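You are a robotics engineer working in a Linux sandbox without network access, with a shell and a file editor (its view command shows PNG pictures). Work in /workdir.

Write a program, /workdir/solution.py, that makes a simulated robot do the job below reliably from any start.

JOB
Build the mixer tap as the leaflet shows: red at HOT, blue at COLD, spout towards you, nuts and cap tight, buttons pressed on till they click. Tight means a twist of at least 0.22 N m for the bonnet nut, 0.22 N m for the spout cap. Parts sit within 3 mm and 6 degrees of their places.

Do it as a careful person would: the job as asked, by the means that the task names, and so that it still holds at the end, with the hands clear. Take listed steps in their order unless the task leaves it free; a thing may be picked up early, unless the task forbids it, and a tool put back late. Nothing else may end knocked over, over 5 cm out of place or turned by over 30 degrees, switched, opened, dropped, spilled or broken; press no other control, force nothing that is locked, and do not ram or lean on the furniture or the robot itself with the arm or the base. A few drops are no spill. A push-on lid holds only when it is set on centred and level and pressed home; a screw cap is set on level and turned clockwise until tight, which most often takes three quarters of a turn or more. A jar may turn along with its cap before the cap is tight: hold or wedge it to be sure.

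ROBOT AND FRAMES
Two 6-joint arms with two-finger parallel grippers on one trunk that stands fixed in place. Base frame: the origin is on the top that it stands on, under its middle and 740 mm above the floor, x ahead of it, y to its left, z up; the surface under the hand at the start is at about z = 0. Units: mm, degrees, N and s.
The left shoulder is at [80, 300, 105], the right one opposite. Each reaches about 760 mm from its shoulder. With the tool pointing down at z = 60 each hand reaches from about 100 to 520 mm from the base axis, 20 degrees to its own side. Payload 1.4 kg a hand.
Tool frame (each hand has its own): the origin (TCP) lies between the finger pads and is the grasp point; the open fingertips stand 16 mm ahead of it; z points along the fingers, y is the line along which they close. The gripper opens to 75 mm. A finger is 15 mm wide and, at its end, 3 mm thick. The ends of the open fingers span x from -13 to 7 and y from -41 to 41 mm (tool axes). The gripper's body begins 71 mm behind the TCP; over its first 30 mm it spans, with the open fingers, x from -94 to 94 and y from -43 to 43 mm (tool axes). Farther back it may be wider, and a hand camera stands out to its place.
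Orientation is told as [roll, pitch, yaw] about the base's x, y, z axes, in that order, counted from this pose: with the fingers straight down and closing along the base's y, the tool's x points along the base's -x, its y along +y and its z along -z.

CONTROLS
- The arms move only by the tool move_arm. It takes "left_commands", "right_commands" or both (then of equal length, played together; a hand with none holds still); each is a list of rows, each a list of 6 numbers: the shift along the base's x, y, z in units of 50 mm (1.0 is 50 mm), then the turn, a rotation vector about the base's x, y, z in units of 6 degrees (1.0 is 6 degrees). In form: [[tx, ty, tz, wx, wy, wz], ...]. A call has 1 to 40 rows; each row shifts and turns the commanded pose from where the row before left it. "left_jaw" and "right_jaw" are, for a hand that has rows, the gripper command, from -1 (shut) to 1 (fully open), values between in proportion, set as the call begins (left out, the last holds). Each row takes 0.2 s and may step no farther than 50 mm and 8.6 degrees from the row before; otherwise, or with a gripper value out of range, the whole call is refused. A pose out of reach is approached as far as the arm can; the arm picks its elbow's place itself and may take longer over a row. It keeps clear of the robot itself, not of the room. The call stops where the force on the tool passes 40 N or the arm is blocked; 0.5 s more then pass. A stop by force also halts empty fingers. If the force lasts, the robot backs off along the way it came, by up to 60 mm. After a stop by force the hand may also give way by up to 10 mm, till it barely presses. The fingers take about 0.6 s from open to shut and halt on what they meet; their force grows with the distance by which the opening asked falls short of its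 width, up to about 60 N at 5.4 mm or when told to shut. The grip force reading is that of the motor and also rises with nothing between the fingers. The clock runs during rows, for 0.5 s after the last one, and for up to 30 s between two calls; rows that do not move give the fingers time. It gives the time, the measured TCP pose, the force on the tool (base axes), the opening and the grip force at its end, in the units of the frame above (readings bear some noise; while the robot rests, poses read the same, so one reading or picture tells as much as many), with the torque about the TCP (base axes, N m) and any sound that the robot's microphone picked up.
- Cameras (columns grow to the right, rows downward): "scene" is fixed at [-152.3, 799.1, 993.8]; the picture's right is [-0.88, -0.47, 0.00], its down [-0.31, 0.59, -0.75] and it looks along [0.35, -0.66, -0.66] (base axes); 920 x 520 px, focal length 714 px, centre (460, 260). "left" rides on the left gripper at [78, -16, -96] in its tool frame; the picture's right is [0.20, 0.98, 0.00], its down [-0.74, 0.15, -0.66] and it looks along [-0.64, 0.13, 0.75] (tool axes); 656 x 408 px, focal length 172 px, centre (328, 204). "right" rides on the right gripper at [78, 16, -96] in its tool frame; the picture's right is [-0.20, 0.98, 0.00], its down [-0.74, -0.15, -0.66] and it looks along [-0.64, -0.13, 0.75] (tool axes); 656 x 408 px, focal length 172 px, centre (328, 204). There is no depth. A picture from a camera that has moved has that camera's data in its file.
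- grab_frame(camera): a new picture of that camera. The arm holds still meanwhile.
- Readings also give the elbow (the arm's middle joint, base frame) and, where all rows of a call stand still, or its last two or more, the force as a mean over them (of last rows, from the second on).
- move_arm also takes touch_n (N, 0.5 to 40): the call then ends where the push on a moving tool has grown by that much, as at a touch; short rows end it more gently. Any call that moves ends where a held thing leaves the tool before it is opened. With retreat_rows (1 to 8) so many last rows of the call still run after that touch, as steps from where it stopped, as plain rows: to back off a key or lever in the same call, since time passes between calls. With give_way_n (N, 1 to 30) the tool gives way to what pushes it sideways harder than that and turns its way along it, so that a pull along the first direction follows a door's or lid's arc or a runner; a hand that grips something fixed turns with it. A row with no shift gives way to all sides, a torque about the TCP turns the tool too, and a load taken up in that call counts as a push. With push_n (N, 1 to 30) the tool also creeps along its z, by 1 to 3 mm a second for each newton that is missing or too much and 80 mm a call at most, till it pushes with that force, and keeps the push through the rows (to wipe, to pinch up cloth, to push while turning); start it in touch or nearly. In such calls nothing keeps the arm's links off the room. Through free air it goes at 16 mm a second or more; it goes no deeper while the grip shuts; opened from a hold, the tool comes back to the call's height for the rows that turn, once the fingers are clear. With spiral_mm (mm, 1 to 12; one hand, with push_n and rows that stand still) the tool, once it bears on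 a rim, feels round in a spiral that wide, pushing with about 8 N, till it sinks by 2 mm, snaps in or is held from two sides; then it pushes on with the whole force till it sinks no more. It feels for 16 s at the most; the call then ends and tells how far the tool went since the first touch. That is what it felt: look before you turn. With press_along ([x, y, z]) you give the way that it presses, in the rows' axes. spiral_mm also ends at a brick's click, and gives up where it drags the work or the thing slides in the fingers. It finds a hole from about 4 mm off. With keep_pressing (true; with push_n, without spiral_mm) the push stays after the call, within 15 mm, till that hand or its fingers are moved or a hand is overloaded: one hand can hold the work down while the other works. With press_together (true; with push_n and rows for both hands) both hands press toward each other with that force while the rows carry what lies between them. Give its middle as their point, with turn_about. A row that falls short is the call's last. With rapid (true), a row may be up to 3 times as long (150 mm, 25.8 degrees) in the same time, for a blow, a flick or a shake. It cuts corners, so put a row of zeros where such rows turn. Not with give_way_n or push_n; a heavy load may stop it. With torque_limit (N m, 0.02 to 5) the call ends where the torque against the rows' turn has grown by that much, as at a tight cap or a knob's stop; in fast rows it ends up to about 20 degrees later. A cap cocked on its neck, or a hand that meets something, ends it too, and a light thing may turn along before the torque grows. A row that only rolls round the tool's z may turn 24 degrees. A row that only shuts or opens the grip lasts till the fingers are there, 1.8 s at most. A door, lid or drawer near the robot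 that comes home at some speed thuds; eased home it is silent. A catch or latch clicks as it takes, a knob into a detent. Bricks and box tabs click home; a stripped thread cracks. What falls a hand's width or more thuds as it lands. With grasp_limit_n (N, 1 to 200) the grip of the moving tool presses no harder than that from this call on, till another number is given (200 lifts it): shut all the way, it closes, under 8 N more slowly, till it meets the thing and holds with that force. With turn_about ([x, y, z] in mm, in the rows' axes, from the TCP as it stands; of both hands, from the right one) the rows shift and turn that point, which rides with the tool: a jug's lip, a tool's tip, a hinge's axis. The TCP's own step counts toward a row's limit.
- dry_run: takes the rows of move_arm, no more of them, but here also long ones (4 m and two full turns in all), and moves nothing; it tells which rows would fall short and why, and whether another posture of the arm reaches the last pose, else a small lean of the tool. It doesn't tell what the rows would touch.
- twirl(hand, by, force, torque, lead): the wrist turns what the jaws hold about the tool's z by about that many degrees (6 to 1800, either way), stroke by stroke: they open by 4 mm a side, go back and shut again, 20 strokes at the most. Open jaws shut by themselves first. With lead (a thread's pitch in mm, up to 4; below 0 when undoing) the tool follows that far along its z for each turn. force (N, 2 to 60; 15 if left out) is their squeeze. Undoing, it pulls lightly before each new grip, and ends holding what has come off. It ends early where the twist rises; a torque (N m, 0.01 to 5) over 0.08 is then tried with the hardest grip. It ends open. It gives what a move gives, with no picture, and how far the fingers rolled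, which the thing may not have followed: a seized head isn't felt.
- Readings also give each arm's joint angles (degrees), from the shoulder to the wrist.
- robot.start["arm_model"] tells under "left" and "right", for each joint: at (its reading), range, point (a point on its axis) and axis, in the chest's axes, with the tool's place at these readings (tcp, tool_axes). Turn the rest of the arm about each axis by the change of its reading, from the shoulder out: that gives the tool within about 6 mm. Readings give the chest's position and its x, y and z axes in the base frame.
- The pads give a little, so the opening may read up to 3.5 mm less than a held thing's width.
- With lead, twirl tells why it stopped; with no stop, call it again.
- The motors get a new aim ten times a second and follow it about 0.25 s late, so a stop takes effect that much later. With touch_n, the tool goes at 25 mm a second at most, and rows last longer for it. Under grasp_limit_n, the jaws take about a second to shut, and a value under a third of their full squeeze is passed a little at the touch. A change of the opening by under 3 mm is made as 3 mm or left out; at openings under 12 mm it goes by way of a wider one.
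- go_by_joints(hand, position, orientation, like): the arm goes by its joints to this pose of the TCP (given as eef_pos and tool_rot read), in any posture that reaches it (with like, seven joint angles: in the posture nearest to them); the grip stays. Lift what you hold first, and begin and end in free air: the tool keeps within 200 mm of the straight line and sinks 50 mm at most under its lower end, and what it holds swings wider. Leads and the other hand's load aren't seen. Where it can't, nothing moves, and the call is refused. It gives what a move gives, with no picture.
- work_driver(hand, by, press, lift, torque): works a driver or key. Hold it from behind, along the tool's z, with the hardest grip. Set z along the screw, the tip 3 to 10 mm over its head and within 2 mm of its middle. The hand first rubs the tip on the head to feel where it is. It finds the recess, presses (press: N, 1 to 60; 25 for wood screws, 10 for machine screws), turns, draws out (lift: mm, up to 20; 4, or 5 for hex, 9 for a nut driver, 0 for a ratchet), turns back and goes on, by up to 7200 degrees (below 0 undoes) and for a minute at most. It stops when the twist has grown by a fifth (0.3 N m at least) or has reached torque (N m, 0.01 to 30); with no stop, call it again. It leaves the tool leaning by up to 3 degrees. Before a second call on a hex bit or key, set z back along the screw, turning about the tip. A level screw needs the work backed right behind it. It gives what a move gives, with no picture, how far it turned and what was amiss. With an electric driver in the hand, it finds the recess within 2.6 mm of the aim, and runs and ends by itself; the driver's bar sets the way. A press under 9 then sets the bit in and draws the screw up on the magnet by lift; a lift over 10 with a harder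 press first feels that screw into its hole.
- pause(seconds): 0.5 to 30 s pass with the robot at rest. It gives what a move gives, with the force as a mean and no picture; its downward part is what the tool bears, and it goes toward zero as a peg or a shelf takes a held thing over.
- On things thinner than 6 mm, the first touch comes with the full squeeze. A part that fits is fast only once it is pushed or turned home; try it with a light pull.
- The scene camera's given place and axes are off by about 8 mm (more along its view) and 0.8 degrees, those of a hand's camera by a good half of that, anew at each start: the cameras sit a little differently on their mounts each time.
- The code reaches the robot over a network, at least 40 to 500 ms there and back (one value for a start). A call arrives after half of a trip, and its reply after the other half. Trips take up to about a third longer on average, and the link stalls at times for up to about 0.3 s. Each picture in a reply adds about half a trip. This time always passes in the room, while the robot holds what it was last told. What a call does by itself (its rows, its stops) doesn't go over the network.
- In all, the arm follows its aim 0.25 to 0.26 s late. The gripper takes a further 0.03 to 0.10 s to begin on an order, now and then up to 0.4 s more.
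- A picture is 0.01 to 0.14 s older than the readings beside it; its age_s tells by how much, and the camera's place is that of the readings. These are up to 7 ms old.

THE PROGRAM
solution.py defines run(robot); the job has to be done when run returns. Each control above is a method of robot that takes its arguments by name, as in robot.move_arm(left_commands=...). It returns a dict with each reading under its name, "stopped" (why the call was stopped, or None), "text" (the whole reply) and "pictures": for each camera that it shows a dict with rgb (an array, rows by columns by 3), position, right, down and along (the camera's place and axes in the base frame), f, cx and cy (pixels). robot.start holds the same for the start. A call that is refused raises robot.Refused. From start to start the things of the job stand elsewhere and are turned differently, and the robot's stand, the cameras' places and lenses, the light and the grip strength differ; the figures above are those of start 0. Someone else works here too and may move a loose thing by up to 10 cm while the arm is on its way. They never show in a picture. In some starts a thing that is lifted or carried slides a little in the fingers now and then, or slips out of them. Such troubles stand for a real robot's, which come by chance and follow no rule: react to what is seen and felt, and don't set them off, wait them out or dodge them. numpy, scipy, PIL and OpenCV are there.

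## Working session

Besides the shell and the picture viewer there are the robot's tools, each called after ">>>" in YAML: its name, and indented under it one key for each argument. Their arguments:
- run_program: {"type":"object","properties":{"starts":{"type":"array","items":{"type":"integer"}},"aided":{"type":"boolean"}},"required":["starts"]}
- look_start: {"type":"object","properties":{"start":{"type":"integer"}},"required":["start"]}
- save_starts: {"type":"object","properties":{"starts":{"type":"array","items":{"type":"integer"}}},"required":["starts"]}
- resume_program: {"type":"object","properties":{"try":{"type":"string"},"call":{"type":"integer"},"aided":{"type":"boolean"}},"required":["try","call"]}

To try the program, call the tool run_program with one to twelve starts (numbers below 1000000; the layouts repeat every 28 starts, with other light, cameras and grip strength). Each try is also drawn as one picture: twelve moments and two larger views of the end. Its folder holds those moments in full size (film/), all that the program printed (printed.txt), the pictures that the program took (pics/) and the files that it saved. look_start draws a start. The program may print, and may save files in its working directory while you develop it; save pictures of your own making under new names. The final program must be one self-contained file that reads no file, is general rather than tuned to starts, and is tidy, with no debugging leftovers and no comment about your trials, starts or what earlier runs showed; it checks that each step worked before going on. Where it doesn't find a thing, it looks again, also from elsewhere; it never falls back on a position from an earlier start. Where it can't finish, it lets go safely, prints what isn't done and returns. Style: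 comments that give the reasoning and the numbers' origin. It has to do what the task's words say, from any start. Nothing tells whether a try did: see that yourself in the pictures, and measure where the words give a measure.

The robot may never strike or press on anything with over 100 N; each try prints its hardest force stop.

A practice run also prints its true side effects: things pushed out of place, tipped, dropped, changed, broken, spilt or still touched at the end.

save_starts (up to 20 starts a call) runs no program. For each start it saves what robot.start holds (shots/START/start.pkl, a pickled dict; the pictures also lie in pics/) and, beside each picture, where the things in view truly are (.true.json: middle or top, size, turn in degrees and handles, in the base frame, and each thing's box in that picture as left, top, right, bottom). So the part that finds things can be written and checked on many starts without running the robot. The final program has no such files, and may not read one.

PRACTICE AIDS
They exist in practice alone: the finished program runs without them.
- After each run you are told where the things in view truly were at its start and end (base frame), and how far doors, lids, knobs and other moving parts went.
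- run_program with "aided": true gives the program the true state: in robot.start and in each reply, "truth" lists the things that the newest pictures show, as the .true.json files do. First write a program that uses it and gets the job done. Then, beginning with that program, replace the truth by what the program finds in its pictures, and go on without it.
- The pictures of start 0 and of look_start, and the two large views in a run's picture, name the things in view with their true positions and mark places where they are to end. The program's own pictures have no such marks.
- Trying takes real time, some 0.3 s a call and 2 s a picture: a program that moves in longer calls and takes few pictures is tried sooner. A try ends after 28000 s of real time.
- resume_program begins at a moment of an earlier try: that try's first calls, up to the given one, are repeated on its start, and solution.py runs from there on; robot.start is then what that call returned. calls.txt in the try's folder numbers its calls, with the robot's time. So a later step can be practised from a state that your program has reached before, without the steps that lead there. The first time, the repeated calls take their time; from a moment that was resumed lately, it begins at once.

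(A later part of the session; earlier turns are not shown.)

```bash
cd /workdir && ls && wc -l src/*.py && cat src/10_base.py src/20_shapes.py
```

```text
ba.pkl
ba.py
build.py
cam0.pkl
cam2.pkl
cr.py
dev.py
ex1.py
ex2.py
ex3.py
ex4.py
ex5.py
ex6.py
ex_head.py
fit2.py
hook.py
kin.py
lg.sh
off1.py
off2.py
off3.py
off4.py
off5.py
off6.py
pics
pnp.py
runs
shots
slides.py
smoke.py
solution.py
src
src_v1
st.py
start0
t1.py
t2.py
t3.py
t4.py
t5.py
t6.py
util.py
v
vis0.py
  113 src/10_base.py
  150 src/20_shapes.py
  120 src/25_parts.py
  403 src/30_vision.py
  121 src/35_find.py
   69 src/40_room.py
  199 src/50_arm.py
  438 src/60_job.py
 1613 total
"""Builds the mixer tap of the leaflet."""
from functools import cached_property, lru_cache
from typing import NamedTuple

import cv2
import numpy as np
from scipy.spatial import ConvexHull
from scipy.spatial.transform import Rotation

UP = np.array([0.0, 0.0, 1.0])
RAD = np.pi / 180
TOOL_DOWN = np.diag([-1.0, 1.0, -1.0])  # the tool's axes at roll = pitch = yaw = 0
JOINTS = [0, 1, 3, 4, 5, 6]             # the third of the seven listed joints never moves


class Trouble(Exception):
    """A step did not work; the message says what is amiss."""


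def turn(degrees):
    """The matrix of a rotation vector given in degrees."""
    angle = np.linalg.norm(degrees)
    if angle < 1e-9:
        return np.eye(3)
    x, y, z = np.asarray(degrees) / angle
    k = np.array([[0, -z, y], [z, 0, -x], [-y, x, 0]])
    return np.eye(3) + np.sin(angle * RAD) * k + (1 - np.cos(angle * RAD)) * k @ k


def turn_of(matrix):
    return Rotation.from_matrix(matrix).as_rotvec(degrees=True)


def unit(vector):
    return vector / (np.linalg.norm(vector) + 1e-9)


def distance(points, a, b):
    """The least distance of some points from the straight line between a and b."""
    shares = np.clip((points - a) @ (b - a) / ((b - a) @ (b - a)), 0, 1)
    return np.linalg.norm(points - a - shares[:, None] * (b - a), axis=1).min()


def aligning(a, b):
    """The least rotation that takes the direction a to the direction b."""
    axis = np.cross(a, b)
    size = np.linalg.norm(axis)
    angle = np.arctan2(size, np.dot(a, b)) / RAD
    return turn(axis / size * angle if size > 1e-9 else [angle, 0, 0])


def attitude(yaw, lean=0.0):
    """Tool axes: fingers down, leaning about their closing line (tips away from the camera)."""
    return turn(yaw * UP) @ turn([0, -lean, 0]) @ TOOL_DOWN


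def heading(axes):
    """Yaw of a frame's y axis, which for the tool is its closing line."""
    return np.arctan2(-axes[0, 1], axes[1, 1]) / RAD


def wrapped(degrees):
    return (degrees + 180) % 360 - 180


def twists(axes, points):
    """6 x n: the motions (shift at the origin, spin) of one degree about each axis."""
    spin = np.asarray(axes) * RAD
    return np.hstack([np.cross(points, spin), spin]).T


def free_twists(point, axes=np.eye(3)):
    """6 x 6: shifts of 1 mm along the axes, then turns of one degree about them."""
    return np.hstack([np.vstack([axes, np.zeros((3, 3))]), twists(axes.T, point)])


class Chain:
    """The arm as its motors believe it to be (robot.start["arm_model"])."""

    def __init__(self, model, chest):
        self.home = np.array(model["at"])[JOINTS]
        self.limits = np.array(model["range"])[JOINTS]
        self.points = np.array(model["point"])[JOINTS] + chest
        axes = np.array(model["axis"])[JOINTS]
        self.axes = axes / np.linalg.norm(axes, axis=1)[:, None]
        self.tcp = np.array(model["tcp"]) + chest
        self.tool = Rotation.from_matrix(np.array(model["tool_axes"]).T).as_matrix()

    def forward(self, q):
        """TCP, tool axes, and each joint's axis and a point on it."""
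        spin, shift = np.eye(3), np.zeros(3)
        axes, points = np.empty((6, 3)), np.empty((6, 3))
        for i in range(6):
            axes[i], points[i] = spin @ self.axes[i], spin @ self.points[i] + shift
            spin = spin @ turn(self.axes[i] * (q[i] - self.home[i]))
            shift = points[i] - spin @ self.points[i]
        return spin @ self.tcp + shift, spin @ self.tool, axes, points

    def inverse(self, p, R, q):
        """Joint angles for a pose by damped Newton steps from q, and whether they reach it."""
        for _ in range(30):
            at, tool, axes, points = self.forward(q)
            error = np.r_[p - at, 3 * turn_of(R @ tool.T)]  # a degree weighs as 3 mm
            if np.linalg.norm(error) < 0.02:
                return q, True
            jacobian = np.vstack([np.cross(axes, at - points).T * RAD, 3 * axes.T])
            step = np.linalg.solve(jacobian.T @ jacobian + 0.003 * np.eye(6), jacobian.T @ error)
            q = q + step * min(1.0, 25 / np.abs(step).max())
        return q, False

    def margin(self, q):
        """Degrees to the nearest end stop."""
        return min((q - self.limits[:, 0]).min(), (self.limits[:, 1] - q).min())


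# ---------------------------------------------------------------------------- shapes

class Solid:
    """A convex lump that hides what lies behind it and stands in the hand's way."""

    def __init__(self, corners):
        self.corners = np.array(corners, float)
        self.hull = ConvexHull(self.corners)
        self.planes = np.unique(self.hull.equations.round(4), axis=0)
        self.middle = self.corners.mean(0)
        self.radius = np.linalg.norm(self.corners - self.middle, axis=1).max()

    def surface(self, step=7):
        """Points all over the lump, about so many mm apart."""
        points = []
        for triangle in self.corners[self.hull.simplices]:
            n = int(np.ptp(triangle, axis=0).max() / step * 1.5) + 1
            shares = [(i, j, n - i - j) for i in range(n + 1) for j in range(n + 1 - i)]
            points.append(np.array(shares) @ triangle / n)
        points = np.vstack(points)
        kept = np.unique(np.floor(points / step), axis=0, return_index=True)[1]
        return np.vstack([self.corners, points[kept]])

    def hides(self, points, eye, grow):
        """Which lines of sight pass through the lump when it is grown by so many mm each."""
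        rays, aim = eye - points, self.middle - eye
        miss = aim @ aim - (rays @ aim) ** 2 / (rays * rays).sum(1)
        near = np.flatnonzero(miss < (self.radius + 3) ** 2)
        hidden = np.zeros(len(points), bool)
        if len(near):
            normals = self.planes[:, :3].T
            slope = rays[near] @ normals + 1e-9
            cut = (grow[near, None] - self.planes[:, 3] - points[near] @ normals) / slope
            enter = np.where(slope < 0, cut, 0).max(1)
            hidden[near] = np.maximum(enter, 0) < np.where(slope > 0, cut, 1).min(1)
        return hidden


def circle(radius, z, x=0.0, y=0.0, count=16, arc=(0, 360)):
    angles = (arc[0] + (arc[1] - arc[0]) * (np.arange(count) + 0.5) / count) * RAD
    return np.c_[x + radius * np.cos(angles), y + radius * np.sin(angles), np.full(count, z)]


class Shape:
    """A thing's edges, solids and colours in its own frame, z up from its foot.

    Edges of one patch number lie close together, so that a small error of the camera's
    pose shifts them in the picture as one; patch -1 serves only for the last, fine fit."""

    def __init__(self):
        self.marks = np.zeros((0, 7))  # point, tangent and patch of each edge sample
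        self.rods, self.solids, self.skin = [], [], []

    def mark(self, points, tangents, patch):
        rows = np.c_[points, np.broadcast_to(tangents, points.shape), np.full(len(points), patch)]
        self.marks = np.vstack([self.marks, rows])
        return self

    def line(self, a, b, patch=-1, step=5):
        a, b = np.array(a, float), np.array(b, float)
        length = np.linalg.norm(b - a)
        shares = np.linspace(0, 1, max(3, round(length / step)) + 2)[1:-1, None]
        return self.mark(a + (b - a) * shares, (b - a) / length, patch)

    def rim(self, radius, z, x=0.0, y=0.0, patch=0, arc=(0, 360)):
        count = max(4, round((6 + 1.5 * round(radius)) * (arc[1] - arc[0]) / 360))
        points = circle(radius, z, x, y, count, arc)
        return self.mark(points, np.cross(UP, points - (x, y, z)) / radius, patch)

    def rod(self, a, b, radius, end_radius=None, patch=0, outline=True):
        """A cylinder or cone; where its outline lies depends on the eye."""
        a, b = np.array(a, float), np.array(b, float)
        end_radius = end_radius or radius
        if outline:
            self.rods.append((a, b, radius, end_radius, patch))
        ring = circle(1, 0) @ aligning(UP, b - a).T
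        return self.solid(np.vstack([a + radius * ring, b + end_radius * ring]))

    def drum(self, radius, foot, top, top_radius=None, x=0.0, y=0.0, patch=0, outline=True):
        return self.rod((x, y, foot), (x, y, top), radius, top_radius, patch, outline)

    def solid(self, corners):
        self.solids.append(Solid(corners))
        return self

    def box(self, xs, ys, zs):
        return self.solid([(x, y, z) for x in xs for y in ys for z in zs])

    def paint(self, colour, points, weight=1.0):
        """These points have that colour; with a weight below zero, they have not."""
        self.skin += [(colour, np.array(point, float), weight / len(points)) for point in points]
        return self

    @cached_property
    def middle(self):
        return self.marks[:, :3].mean(0)

    @cached_property
    def size(self):
        return np.linalg.norm(self.marks[:, :3] - self.middle, axis=1).mean()

    @cached_property
    def cloud(self):
        return np.vstack([solid.surface(7 if solid.radius < 80 else 12) for solid in self.solids])

    def edges(self, eye):
        """The edge samples as seen from a point of the thing's frame, hidden ones too."""
        found = [self.marks]
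        for a, b, radius, end_radius, patch in self.rods:
            length = np.linalg.norm(b - a)
            axis = (b - a) / length
            level = (eye - a) @ axis
            out = eye - a - level * axis
            gap = np.linalg.norm(out) + 1e-6
            cos = np.clip((radius + (end_radius - radius) * level / length) / gap, -1, 1)
            shares = np.linspace(0, 1, max(2, round(length / 4)) + 2)[1:-1, None]
            for sin in np.sqrt(1 - cos * cos) * np.array([-1, 1]):
                side = (cos * out + sin * np.cross(axis, out)) / gap
                along = b - a + (end_radius - radius) * side
                steady = np.r_[along / np.linalg.norm(along), patch]
                found.append(np.c_[a + radius * side + shares * along,
                                   np.tile(steady, (len(shares), 1))])
        return np.vstack(found)


@lru_cache(None)
def hand_shape(side, opening):
    """The gripper in its tool frame, measured in its own camera's pictures.

    Each finger is a wedge on a bar, with a straight side towards the camera. The two differ a
    little, and the left gripper is the mirror image of the right one."""
    shape = Shape()
    for sign, (back_low, back_high), shoulder in ((-1, (-11.6, -46.9), (5.1, 24.0, -67.0)),
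                                                  (1, (-15.1, -39.4), (7.0, 25.1, -59.0))):
        def at(x, out, z):
            return x, side * sign * (opening / 2 + out), z
        ridge = [at(7.5, 1.4, 15), at(7.2, 6.7, -13.2), at(6.1, 23.0, -49.1), at(*shoulder)]
        for a, b in zip(ridge, ridge[1:]):
            shape.line(a, b, patch=0 if sign < 0 else 1, step=3)
        shape.line(at(5.7, 0.3, 15.5), at(5.7, 2.3, 15.5), patch=0 if sign < 0 else 1)
        shape.line(at(back_low, 0, 8), at(back_high, 0, -40), patch=0 if sign < 0 else 1)
        back = [at(back_low, 0, 8), at(back_high, 0, -40), at(back_high, 8, -40)]
        tip = [at(x, out, 15.5) for x in (-7, 6.5) for out in (0, 2)]
        shape.solid(tip + back[:1] + ridge[:2] + [at(7, 0, -13), at(-27, 0, -13), at(-27, 4, -13)])
        shape.solid(ridge[1:] + back[1:] + [at(7, 0, -13), at(-27, 0, -13), at(-27, 4, -13),
                                            at(7, 0, -68), at(-70, 0, -68), at(-70, 20, -68)])
        shape.solid([at(x, out, z) for x in (-96, -50) for out in (0, 25) for z in (-54, -70)])
    return shape.box((-94, 8), (-46, 46), (-200, -69))
```

```bash
cd /workdir && cat src/25_parts.py src/30_vision.py
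```

```text
# The parts' dimensions were measured by fitting these edges to calibrated pictures.
BOARD, SIDE_TOP, MIDDLE_TOP, PITCH = F(30.6), F(74.1), F(108.9), 100.0


def strip(xs, ys, z, counts=(2, 6)):
    return [(x, y, z) for x in np.linspace(*xs, counts[0]) for y in np.linspace(*ys, counts[1])]


def body_shape():
    """The board with its three posts: HOT at +y, the front at -x."""
    shape, wide, long = Shape(), F(41.2), F(148.6)
    shape.box((-wide, wide), (-long, long), (0, BOARD))
    shape.line((wide, -long, BOARD), (wide, long, BOARD), step=10)
    shape.line((-wide, -long, 0), (-wide, long, 0), step=10)
    outer = F(13.5)
    shape.rim(outer, MIDDLE_TOP).rim(F(7.7), MIDDLE_TOP).drum(F(13.1), BOARD, MIDDLE_TOP, patch=-1)
    near, far, inner, outer = F(-40.2), F(-29.2), F(69.9), F(130.4)
    for patch, sign, colour in ((1, 1, "red"), (4, -1, "blue")):
        y = sign * PITCH
        shape.rim(F(14.6), SIDE_TOP, 0, y, patch).rim(F(9.5), SIDE_TOP, 0, y, patch)
        shape.drum(F(14.1), BOARD, SIDE_TOP, y=y, patch=patch)
        label = [(near, sign * inner, BOARD), (far, sign * inner, BOARD),
                 (far, sign * outer, BOARD), (near, sign * outer, BOARD)]
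        for a, b in zip(label, label[1:] + label[:1]):
            shape.line(a, b, patch + 1, step=4)
        shape.rim(F(4.4), BOARD, -31, sign * 139, patch + 1).rim(F(4.4), BOARD, 31, sign * 139, patch + 2)
        shape.line((-wide, sign * long, BOARD), (wide, sign * long, BOARD), patch + 2)
        shape.paint(colour, strip((-38, -32), (sign * 76, sign * 124), BOARD), 0.45)
    return shape.paint("teak", strip((-20, 30), (-55, 55), BOARD), 0.1)


def plate_shape(colour, half, top, rim, holes):
    """A strip with round ends and a hole for each post."""
    shape = Shape()
    for patch, y in enumerate((0, PITCH, -PITCH)):
        shape.rim(holes[patch > 0], top, 0, y, patch)
    for patch, sign in ((1, 1), (2, -1)):
        shape.rim(rim, top, 0, sign * (half - rim), patch, arc=(90 - 90 * sign, 270 - 90 * sign))
        shape.line((sign * rim, -PITCH, top), (sign * rim, PITCH, top))
    shape.solid(np.vstack([circle(rim, z, 0, y) for z in (0, top) for y in (half - rim, rim - half)]))
    shape.paint(colour, [(0, y, top) for y in (0, PITCH, -PITCH)], -0.3)
    shape.paint(colour, strip((-35, 35), (-110, 110), top) + [(0, 138, top), (0, -138, top)], -0.7)
    return shape.paint(colour, strip((-21, 21), (-110, 110), top, (2, 12)))


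def round_shape(colour, radius, top, rim, hole=None, foot=True):
    """An upright cylinder whose top face has the radius rim, and perhaps a hole."""
    shape = Shape().rim(rim, top).drum(radius, 0, top - max(0, radius - rim), outline=top > 12)
    if foot:
        shape.rim(radius, 0)
    if hole:
        shape.rim(hole, top)
    shape.paint(colour, circle(1, top, count=3), -0.3 if hole else 0.3)
    shape.paint(colour, circle(1.3 * radius + 3, top), -1)
    return shape.paint(colour, circle((rim + (hole or 0)) / 2, top, count=10))


def cartridge_shape(colour):
    radius, shoulder = F(9.5), F(27.6)
    shape = Shape().drum(radius, 0, shoulder).rim(radius, 0).rim(F(9.3), shoulder)
    shape.drum(F(4.7), shoulder, 65).rim(F(5.0), F(65.1))
    return shape.paint(colour, circle(7, shoulder, count=10), 1.3).paint("brass", circle(2, 65), 0.3)


def button_shape(colour):
    """A chamfered cap."""
    radius, brim = F(10.0), F(9.0)
    shape = Shape().rim(radius, brim).rim(F(7.1), 12).rim(F(9.7), 0)
    shape.solid(np.vstack([circle(radius, 0), circle(radius, brim), circle(7.2, 12)]))
    return shape.paint(colour, circle(5, 12, count=10)).paint(colour, circle(15, 12), -1)


def cap_shape():
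    """Chrome with a tall chamfer; its side mirrors the table and hardly shows."""
    radius, brim, rim, top = F(20.4), F(13.0), F(17.9), F(19.1)
    shape = Shape().rim(rim, top).rim(radius, brim).rim(radius, 0)
    shape.solid(np.vstack([circle(radius, 0), circle(radius, brim), circle(rim, top)]))
    return shape.paint("pale", circle(9, top, count=10), 1.3).paint("pale", circle(29, top), -1)


def spout_shape():
    """The hub stands at the origin; the tube runs along -x, where it is to point."""
    top, radius, tube, reach = F(32.6), F(20.4), F(8.9), F(-152.4)
    shape = Shape().rim(radius, top).rim(F(14.2), top).drum(radius, 0, top).rim(F(20.0), 0)
    path = [(-22, 0, F(17.4)), (-70, 0, F(31.8)), (-120, 0, F(51.5)), (-145, 0, F(53.7))]
    for a, b, patch in zip(path, path[1:], (0, 1, 2)):
        shape.rod(a, b, tube, patch=patch)
    shape.drum(F(11.1), 28, 41, x=reach, patch=2).rim(F(11.3), F(39.7), x=reach, patch=2, arc=(80, 280))
    shape.paint("pale", [(-50, 0, 33), (-95, 0, 48), (-125, 0, 60), (-140, 0, 60)], 0.4)
    shape.paint("teak", strip((-120, -35), (-20, 20), -2, (6, 2)), 0.4)  # its cradle
    shape.paint("pale", circle(4, top, count=4), -0.5)
    return shape.paint("pale", circle(17, top, count=8), 0.5)


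SHAPES = {
    "body": body_shape(),
    "base plate": plate_shape("dark", F(127.6), 5, F(27.2), (F(14.0), F(15.1))),
    "deck cover": plate_shape("pale", F(128.6), 16, F(28.0), (F(14.1), F(15.0))),
    "valve seat": round_shape("dark", F(9.2), 10, F(9.4), F(4.0)),
    "hot cartridge": cartridge_shape("red"),
    "cold cartridge": cartridge_shape("blue"),
    "bonnet nut": round_shape("brass", F(19.3), 14, F(18.5), F(5.8)),
    "bell cover": round_shape("pale", F(26.0), 33, F(21.1), F(7.4)),
    "tap knob": round_shape("white", F(20.7), 24, F(19.5), F(5.7)),
    "hot button": button_shape("red"),
    "cold button": button_shape("blue"),
    "diverter": round_shape("brass", F(7.5), 29, F(7.5)),
    "bearing ring": round_shape("dark", F(20.4), 8, F(20.6), F(14.0)),
    "spout": spout_shape(),
    "spout cap": cap_shape(),
}

# What some parts are laid out on, in the part's frame; it stays behind as an obstacle.
PROPS = {
    "base plate": Shape().box((-21, 21), (-58, 58), (-14, 0)),
    "spout": Shape().box((-172, 23), (-22, 22), (-8, 0)).box((-170, -136), (-19, 19), (0, 28)),
    **dict.fromkeys(("hot cartridge", "cold cartridge", "diverter"), Shape().drum(30, -6, 11)),
}


# ---------------------------------------------------------------------------- seeing

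def sample(image, uv):
    """Bilinear look-up at the pixel positions uv (two leading axes), zero outside."""
    return cv2.remap(image, uv.astype(np.float32), None, cv2.INTER_LINEAR)


class Thing:
    """A shape with a pose: in the base frame or, while it is held, in its hand's tool frame."""

    def __init__(self, name, shape, p=None, R=np.eye(3)):
        self.name, self.shape, self.p, self.R, self.hand = name, shape, p, R, None
        self.slots = self.swell_slot = None  # where the scene keeps its uncertainty
        self.swell = 0.0       # share by which light and blur make it look larger than it is
        self.last_place = np.array([300.0, -100.0, 0.0])
        self.loose = True      # someone may move it, and it may slip
        self.sought = False    # whether it has been looked for since it was lost
        self.failed = []       # yaws at which a hand did not get hold of it
        self.support = None    # share of its edges that the last picture showed, if in view
        self.firm = 1.0        # the same in the first picture since it last shifted in the hand

    def pose(self):
        if self.hand is None:
            return self.p, self.R
        return self.hand.p + self.hand.R @ self.p, self.hand.R @ self.R

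    def middle(self):
        p, R = self.pose()
        return p + R @ self.shape.middle

    def lose(self):
        self.last_place, self.p, self.hand = self.pose()[0], None, None
        self.loose, self.sought = True, False


class Model:
    """How far an arm's readings are from the truth; the pictures teach it."""
    OFFSET, SLACK, SAG = slice(0, 6), slice(6, 12), slice(12, 18)
    SHIFT, TILT, MOUNT = slice(18, 21), slice(21, 23), slice(23, 29)
    # Spreads in mm and degrees, from fitting camera poses to pictures of known things.
    # Slack is the part of a joint's error that changes from move to move.
    PLAY = np.array([0.1, 0.12, 0.12, 0.25, 0.25, 0.25])
    SPREAD = np.r_[1, 1, 1.5, 2.5, 2.5, 2.5, PLAY, 0, 1, 1, 2, 2, 0, 7, 5, 4, 0.7, 1.2,
                   4, 4, 4, 0.6, 0.6, 0.6]

    def __init__(self, scene, start, name):
        self.name, self.side = name, 1 if name == "right" else -1
        self.chain = Chain(start["arm_model"][name], np.array(start["chest position"]))
        self.errors, self.slots = np.zeros(len(self.SPREAD)), scene.reserve(self.SPREAD)
        self.fingers = scene.add(name + " fingers", hand_shape(self.side, 75), swell=0)
        self.fingers.p, self.fingers.hand, self.fingers.loose = np.zeros(3), self, False
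        # The position readings have a bias that the cameras' places have not.
        self.bias = np.zeros(3)
        self.note(start)
        picture, (p, R) = start["pictures"][name], self.read
        self.lens = np.array([78.3, 16.3 * self.side, -96]), R.T @ camera_axes(picture)
        self.bias = np.array(picture["position"]) - R @ self.lens[0] - p
        self.note(start)
        self.last_seen = self.q
        scene.hands.append(self)

    def note(self, reply):
        """Takes over a reply's readings."""
        angles = Rotation.from_euler("xyz", reply[self.name + "_tool_rot"], degrees=True)
        self.read = np.array(reply[self.name + "_eef_pos"]) + self.bias, angles.as_matrix() @ TOOL_DOWN
        listed = np.array(reply[self.name + "_joint angles"])[JOINTS]
        self.q = self.chain.inverse(*self.read, listed)[0]
        self.opening = reply[self.name + "_gripper_width"]
        self.finger_force = reply[self.name + "_finger_force"]
        self.force = np.array(reply[self.name + "_contact_force"])
        self.locate()

    def bent(self, q):
        """What to add to the joint readings q, and the levers of the hand's weight."""
        p, R, axes, points = self.chain.forward(q)
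        levers = (np.cross(UP, p - 110 * R[:, 2] - points) * axes).sum(1) / 300
        e = self.errors
        return e[self.OFFSET] + e[self.SLACK] + e[self.SAG] * levers, levers

    def stand(self):
        """The turn and shift that take the arm's own frame to the world."""
        tilt, foot = turn(np.r_[self.errors[self.TILT], 0]), self.chain.points[0]
        return tilt, foot - tilt @ foot + self.errors[self.SHIFT]

    def locate(self):
        """Works out the tool's true pose, and the motion that each error gives it."""
        bend, levers = self.bent(self.q)
        p, R, axes, points = self.chain.forward(self.q + bend)
        tilt, shift = self.stand()
        self.p, self.R = tilt @ p + shift, tilt @ R
        joints = twists(axes, points + shift)
        self.motions = np.hstack([joints, joints, joints * levers,
                                  free_twists(self.chain.points[0])[:, :5], np.zeros((6, 6))])

    def camera(self):
        mount = self.errors[self.MOUNT]
        return self.p + self.R @ (self.lens[0] + mount[:3]), self.R @ turn(mount[3:]) @ self.lens[1]


def camera_axes(picture):
    rough = np.array([picture["right"], picture["down"], picture["along"]]).T
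    return Rotation.from_matrix(rough).as_matrix()


class View:
    """A hand camera's picture, prepared for finding edges."""

    def __init__(self, hand, picture):
        self.hand, self.rgb, self.focal = hand, picture["rgb"], picture["f"]
        self.centre = np.array([picture["cx"], picture["cy"]]) - 0.5
        R = camera_axes(picture) @ hand.lens[1].T
        self.tcp = np.array(picture["position"]) - R @ hand.lens[0]
        self.q = hand.chain.inverse(self.tcp, R, hand.q)[0]
        self.opening, self.tint = hand.opening, None
        # Brightness and two colour differences, scaled to a common exposure.
        rgb = cv2.GaussianBlur(self.rgb.astype(np.float32), (0, 0), 0.7)
        rgb *= 150 / np.percentile(rgb[::4, ::4].mean(2), 80)
        self.image = cv2.transform(rgb, np.array([[1 / 3] * 3, [1.5, -1.5, 0], [0, 1.5, -1.5]]))
        # The edges' direction as a doubled angle, so that dark-to-light equals light-to-dark;
        # slopes well over 5 grey levels a pixel, twice the wood's grain, all count alike.
        smooth = cv2.GaussianBlur(self.image, (0, 0), 0.6)
        gx, gy = cv2.Sobel(smooth, -1, 1, 0) / 8, cv2.Sobel(smooth, -1, 0, 1) / 8
        xx, yy, xy = (gx * gx).sum(2), (gy * gy).sum(2), (gx * gy).sum(2)
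        self.grain = np.dstack([xx - yy, 2 * xy]) / (xx + yy + 25)[..., None]

    def project(self, points):
        local = (points - self.eye) @ self.axes
        return local[..., :2] / np.maximum(local[..., 2:], 1) * self.focal + self.centre

    def normals(self, points, tangents):
        """Where edge samples fall in the picture, and the edges' normals there."""
        uv = self.project(points)
        along = self.project(points + 0.2 * tangents) - uv
        along /= np.linalg.norm(along, axis=-1, keepdims=True) + 1e-9
        return uv, along[..., ::-1] * (1, -1)

    def pulls(self, points, normals):
        """n x 6: pixels that points move along the normals for a motion (shift, spin)."""
        local = (points - self.eye) @ self.axes
        outward = (normals * local[:, :2]).sum(1) / local[:, 2]
        pull = np.c_[normals, -outward] * (self.focal / local[:, 2:]) @ self.axes.T
        return np.hstack([pull, np.cross(points, pull)])

    def inside(self, points, border=4):
        uv = self.project(points)
        ahead = (points - self.eye) @ self.axes[:, 2] > 25
        return ahead & (np.abs(uv - self.centre) < self.centre - border).all(-1)

    def mask(self, things):
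        """Notes which pixels are clear of these things, with a margin."""
        covered = np.zeros(self.rgb.shape[:2], np.uint8)
        for thing in things:
            p, R = thing.pose()
            for solid in thing.shape.solids:
                uv = np.clip(self.project(solid.corners @ R.T + p), -5000, 5000)
                cv2.fillConvexPoly(covered, cv2.convexHull(uv.round().astype(np.int32)), 1)
        self.clear = 1 - cv2.dilate(covered, np.ones((7, 7))).astype(np.float32)

    def agreement(self, uv, normals):
        """From -1 to 1: how well the picture has edges with these normals at uv."""
        grain = sample(self.grain, uv)
        return (grain[..., 0] * (normals[..., 0] ** 2 - normals[..., 1] ** 2)
                + grain[..., 1] * 2 * normals[..., 0] * normals[..., 1])

    def nearest_edges(self, uv, normals, reach):
        """Pixels along each normal to the nearest clear edge, and a trust in it from 0 to 1."""
        steps = np.arange(-reach - 1.5, reach + 1.6, 0.5)
        profile = sample(self.image, uv[:, None] + steps[:, None] * normals[:, None])
        slope = np.linalg.norm(profile[:, 2:] - profile[:, :-2], axis=2)
        slope, steps = (slope[:, :-2] + 2 * slope[:, 1:-1] + slope[:, 2:]) / 4, steps[3:-3]
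        before, here, after = slope[:, :-2], slope[:, 1:-1], slope[:, 2:]
        merit = ((here >= before) & (here > after)) * np.minimum(here, 15)
        merit = merit * np.exp(-0.5 * (steps / (0.6 * reach)) ** 2)
        best = np.arange(len(uv)), merit.argmax(1)
        a, b, c = before[best], here[best], after[best]
        fine = np.clip(0.5 * (a - c) / np.minimum(a - 2 * b + c, -1e-6), -0.5, 0.5)
        return steps[best[1]] + 0.5 * fine, (merit[best] > 0) * np.clip((b - 2) / 5, 0, 1)


class Scene:
    """All poses and both arms' errors, with their joint uncertainty: a Kalman filter.

    Each picture is explained by the edges of the things that are known. That finds the
    camera, and so the fingers, among the things to some tenths of a millimetre, where the
    readings alone are off by a centimetre."""
    SLIDE = (1.5, 0.1, 2, 0.2, 3, 0.2)  # a held part can shift and turn only along the pads

    def __init__(self):
        self.cov = np.zeros((0, 0))
        self.things, self.hands, self.props = [], [], []

    def reserve(self, spread):
        first = len(self.cov)
        self.cov = np.pad(self.cov, (0, len(spread)))
        slots = slice(first, len(self.cov))
        self.loosen(slots, spread)
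        return slots

    def loosen(self, slots, spread):
        self.cov[slots, slots] += np.diag(np.square(spread, dtype=float))

    def add(self, name, shape, swell=0.5):
        """A thing whose place isn't known yet; its edges may seem so many mm too far out."""
        thing = Thing(name, shape)
        thing.slots = self.reserve(np.zeros(6))
        thing.swell_slot = self.reserve([swell / shape.size]).start
        self.things.append(thing)
        return thing

    def put(self, thing, p, R, spread, hand=None):
        """Gives a thing a fresh pose; the spread is in mm along, then degrees about, the axes."""
        thing.p, thing.R, thing.hand = np.array(p, float), R, hand
        self.cov[thing.slots], self.cov[:, thing.slots] = 0, 0
        self.loosen(thing.slots, spread)

    def pin(self, thing):
        """Lets a fixed thing define the frame from now on."""
        rows = self.cov[thing.slots]
        self.cov -= rows.T @ np.linalg.solve(rows[:, thing.slots] + 1e-6 * np.eye(6), rows)

    def known(self):
        return [thing for thing in self.things if thing.p is not None]

    def apply(self, step):
        for hand in self.hands:
            hand.errors += step[hand.slots]
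            hand.locate()
        for thing in self.known():
            thing.p = thing.p + step[thing.slots][:3]
            thing.R = turn(step[thing.slots][3:]) @ thing.R
            thing.swell += step[thing.swell_slot]

    def motions(self, thing, view):
        """6 x state: how each unknown moves the thing against the camera."""
        motions, hand = np.zeros((6, len(self.cov))), view.hand
        motions[:, thing.slots] = free_twists(thing.pose()[0], hand.R if thing.hand else np.eye(3))
        motions[:3, thing.swell_slot] = view.eye - thing.middle()  # larger looks like nearer
        if thing.hand is None:
            motions[:, hand.slots] = -hand.motions
        motions[:, hand.slots][:, hand.MOUNT] = -free_twists(view.eye, hand.R)
        return motions

    def hidden(self, points, view, things, owners=None):
        hidden = ~view.inside(points)
        for number, thing in enumerate(things + self.props):
            p, R = thing.pose()
            local, eye = (points - p) @ R, (view.eye - p) @ R
            # Edges lie on solids, so these shrink a little; but keep clear of the fingers' outline.
            grow = np.full(len(points), 0.5 if thing is view.hand.fingers else -0.6)
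            if owners is not None:
                grow[owners == number] = -0.6
            for solid in thing.shape.solids:
                hidden |= solid.hides(local, eye, grow)
        return hidden

    def in_sight(self, view):
        """The edge samples that the camera should see, by thing, in the thing's frame."""
        things = [t for t in self.known() if t.hand in (None, view.hand)]
        marks, points = [], []
        for thing in things:
            p, R = thing.pose()
            marks.append(thing.shape.edges((view.eye - p) @ R))
            points.append(marks[-1][:, :3] @ R.T + p)
        owners = np.concatenate([np.full(len(m), k) for k, m in enumerate(marks)])
        shown = ~self.hidden(np.vstack(points), view, things, owners)
        sight = {thing: marks[k][shown[owners == k]] for k, thing in enumerate(things)}
        if view.opening < 30 or any(t.hand and t.loose for t in things):
            del sight[view.hand.fingers]  # they cover each other, and bend on what they hold
        return {thing: marks for thing, marks in sight.items() if len(marks) >= 6}

    @staticmethod
    def drawn(thing, marks, view):
        p, R = thing.pose()
        points = marks[:, :3] @ R.T + p + thing.swell * (view.eye - thing.middle())
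        return (points, *view.normals(points, marks[:, 3:6] @ R.T))

    def support(self, thing, marks, view):
        """The share of a thing's edge samples that have an edge of the picture under them."""
        _, uv, normals = self.drawn(thing, marks, view)
        off, trust = view.nearest_edges(uv, normals, 1.5)
        along = view.agreement(uv[None], normals[None])[0]
        return np.mean((np.abs(off) < 0.9) & (trust > 0.3) & (along > 0.1))

    def patches(self, view, sight):
        """For each patch: its thing, its shift by the unknowns, and the shifts that match it."""
        found = []
        for thing, marks in sight.items():
            points, uv, normals = self.drawn(thing, marks, view)
            motions = self.motions(thing, view)
            for patch in np.unique(marks[marks[:, 6] >= 0, 6]):
                mine = marks[:, 6] == patch
                if mine.sum() < 6:
                    continue
                middle = points[mine].mean(0)
                shift = view.pulls(np.array([middle, middle]), np.eye(2)) @ motions
                reach = int(np.clip(3.5 * np.sqrt(np.trace(shift @ self.cov @ shift.T)), 4, 36))
                steps = np.arange(-reach, reach + 1.0)
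                grid = np.stack(np.meshgrid(steps, steps), -1).reshape(-1, 2)
                score = view.agreement(grid[:, None] + uv[mine], normals[mine]).mean(1)
                square = score.reshape(len(steps), -1)
                peaks = np.flatnonzero(square == cv2.dilate(square, np.ones((5, 5))))
                peaks = peaks[np.argsort(-score[peaks])[:10]]
                # Samples closer than 4 pixels repeat each other; clutter alone scores about 0.25.
                count = min(mine.sum() * view.focal / np.linalg.norm(middle - view.eye), mine.sum(), 40)
                spread = 0.6 * np.linalg.inv(normals[mine].T @ normals[mine] / mine.sum() + 0.005 * np.eye(2))
                found.append((thing, shift, grid[peaks], (score[peaks] - 0.25) * count, spread))
        return sorted(found, key=lambda patch: -patch[3][0])

    def match(self, view, sight):
        """The correction that best explains where the patches are, and the things it shows.

        A beam search: each patch that is matched narrows where the others may be."""
        patches = self.patches(view, sight)
        if not patches:
            return np.zeros(len(self.cov)), set()
        shifts = np.vstack([patch[1] for patch in patches])
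        joint = shifts @ self.cov @ shifts.T
        for k, patch in enumerate(patches):
            joint[2 * k:2 * k + 2, 2 * k:2 * k + 2] += patch[4]
        beam = [(0.0, np.zeros(len(joint)), joint, {})]
        for k, (_, _, peaks, worth, spread) in enumerate(patches):
            pair, grown = slice(2 * k, 2 * k + 2), list(beam)
            for score, mean, cov, picks in beam:
                inverse, off = np.linalg.inv(cov[pair, pair]), peaks - mean[pair]
                gain = (worth - 0.5 * ((off @ inverse) * off).sum(1)
                        + 0.5 * np.log(np.linalg.det(inverse @ spread)))
                lever = cov[:, pair] @ inverse
                for j in np.flatnonzero(gain > (-4 if len(picks) < 2 else 0))[:4]:
                    grown.append((score + gain[j], mean + lever @ off[j], cov - lever @ cov[pair],
                                  {**picks, k: peaks[j]}))
            beam = sorted(grown, key=lambda guess: -guess[0])[:16]
        picks = beam[0][3]
        if not picks:
            return np.zeros(len(self.cov)), set()
        rows = np.array([(2 * k, 2 * k + 1) for k in picks]).ravel()
        weights = np.linalg.solve(joint[np.ix_(rows, rows)], np.concatenate(list(picks.values())))
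        return self.cov @ shifts[rows].T @ weights, {patches[k][0] for k in picks}

    def evidence(self, view, sight, reach):
        """Information matrix and vector that the edges give on the unknowns."""
        matrix, vector = np.zeros_like(self.cov), np.zeros(len(self.cov))
        for thing, marks in sight.items():
            points, uv, normals = self.drawn(thing, marks, view)
            off, trust = view.nearest_edges(uv, normals, reach)
            pulls = view.pulls(points, normals)
            weight = trust / (1 + (off / (0.3 * reach)) ** 2) / 0.5 ** 2  # half a pixel a sample
            own, pull = (pulls.T * weight) @ pulls, (pulls.T * weight) @ off
            # Light and blur move all of a thing's edges alike, however many samples there are:
            # by about 0.2 pixels across the view, and in depth as if it were that much larger.
            middle = points.mean(0)
            depth = np.linalg.norm(middle - view.eye)
            size = np.linalg.norm(points - middle, axis=1).mean()
            blur = 0.2 * depth / view.focal
            common = free_twists(middle, aligning(UP, middle - view.eye)) * blur
            common *= np.r_[1, 1, max(1, depth / size / 2), np.full(3, 1 / size / RAD)]
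            damp = np.linalg.inv(np.eye(6) + own @ common @ common.T)
            motions = self.motions(thing, view)
            matrix += motions.T @ damp @ own @ motions
            vector += motions.T @ damp @ pull
        return matrix, vector

    def absorb(self, view):
        """Fits the scene to a picture and notes how well each thing in view showed."""
        hand = view.hand
        kept = np.exp(-np.abs(view.q - hand.last_seen).sum() / 40)  # slack changes as joints turn
        slack = np.arange(len(self.cov))[hand.slots][hand.SLACK]
        hand.errors[hand.SLACK] *= kept
        self.cov[slack] *= kept
        self.cov[:, slack] *= kept
        self.cov[slack, slack] += hand.PLAY ** 2 * (1.2 - kept ** 2)
        hand.q = hand.last_seen = view.q
        hand.fingers.shape = hand_shape(hand.side, round(view.opening, 1))

        def shift(step):
            self.apply(step)
            view.eye, view.axes = hand.camera()

        shift(np.zeros(len(self.cov)))
        sight = self.in_sight(view)
        slid = [thing for thing, marks in sight.items() if thing.hand and thing.loose
                and self.support(thing, marks, view) < 0.8 * thing.firm]
        for thing in slid:
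            self.loosen(thing.slots, self.SLIDE)
        total, matched = self.match(view, sight)
        shift(total)
        view.sight = self.in_sight(view)
        used = {thing: marks for thing, marks in view.sight.items() if thing in matched}
        for reach in (3, 2.5, 2, 2, 1.5, 1.5):
            matrix, vector = self.evidence(view, used, reach)
            gain = self.cov @ np.linalg.inv(np.eye(len(total)) + matrix @ self.cov)
            step = gain @ (vector + matrix @ total) - total
            shift(step)
            total = total + step
        self.cov = (gain + gain.T) / 2
        view.mask([thing for thing in self.known() if thing.hand is hand])
        for thing in self.things:
            thing.support = None
        for thing, marks in view.sight.items():
            thing.support = self.support(thing, marks, view)
        for thing in slid:
            thing.firm = max(thing.support or 0, 0.5)
```

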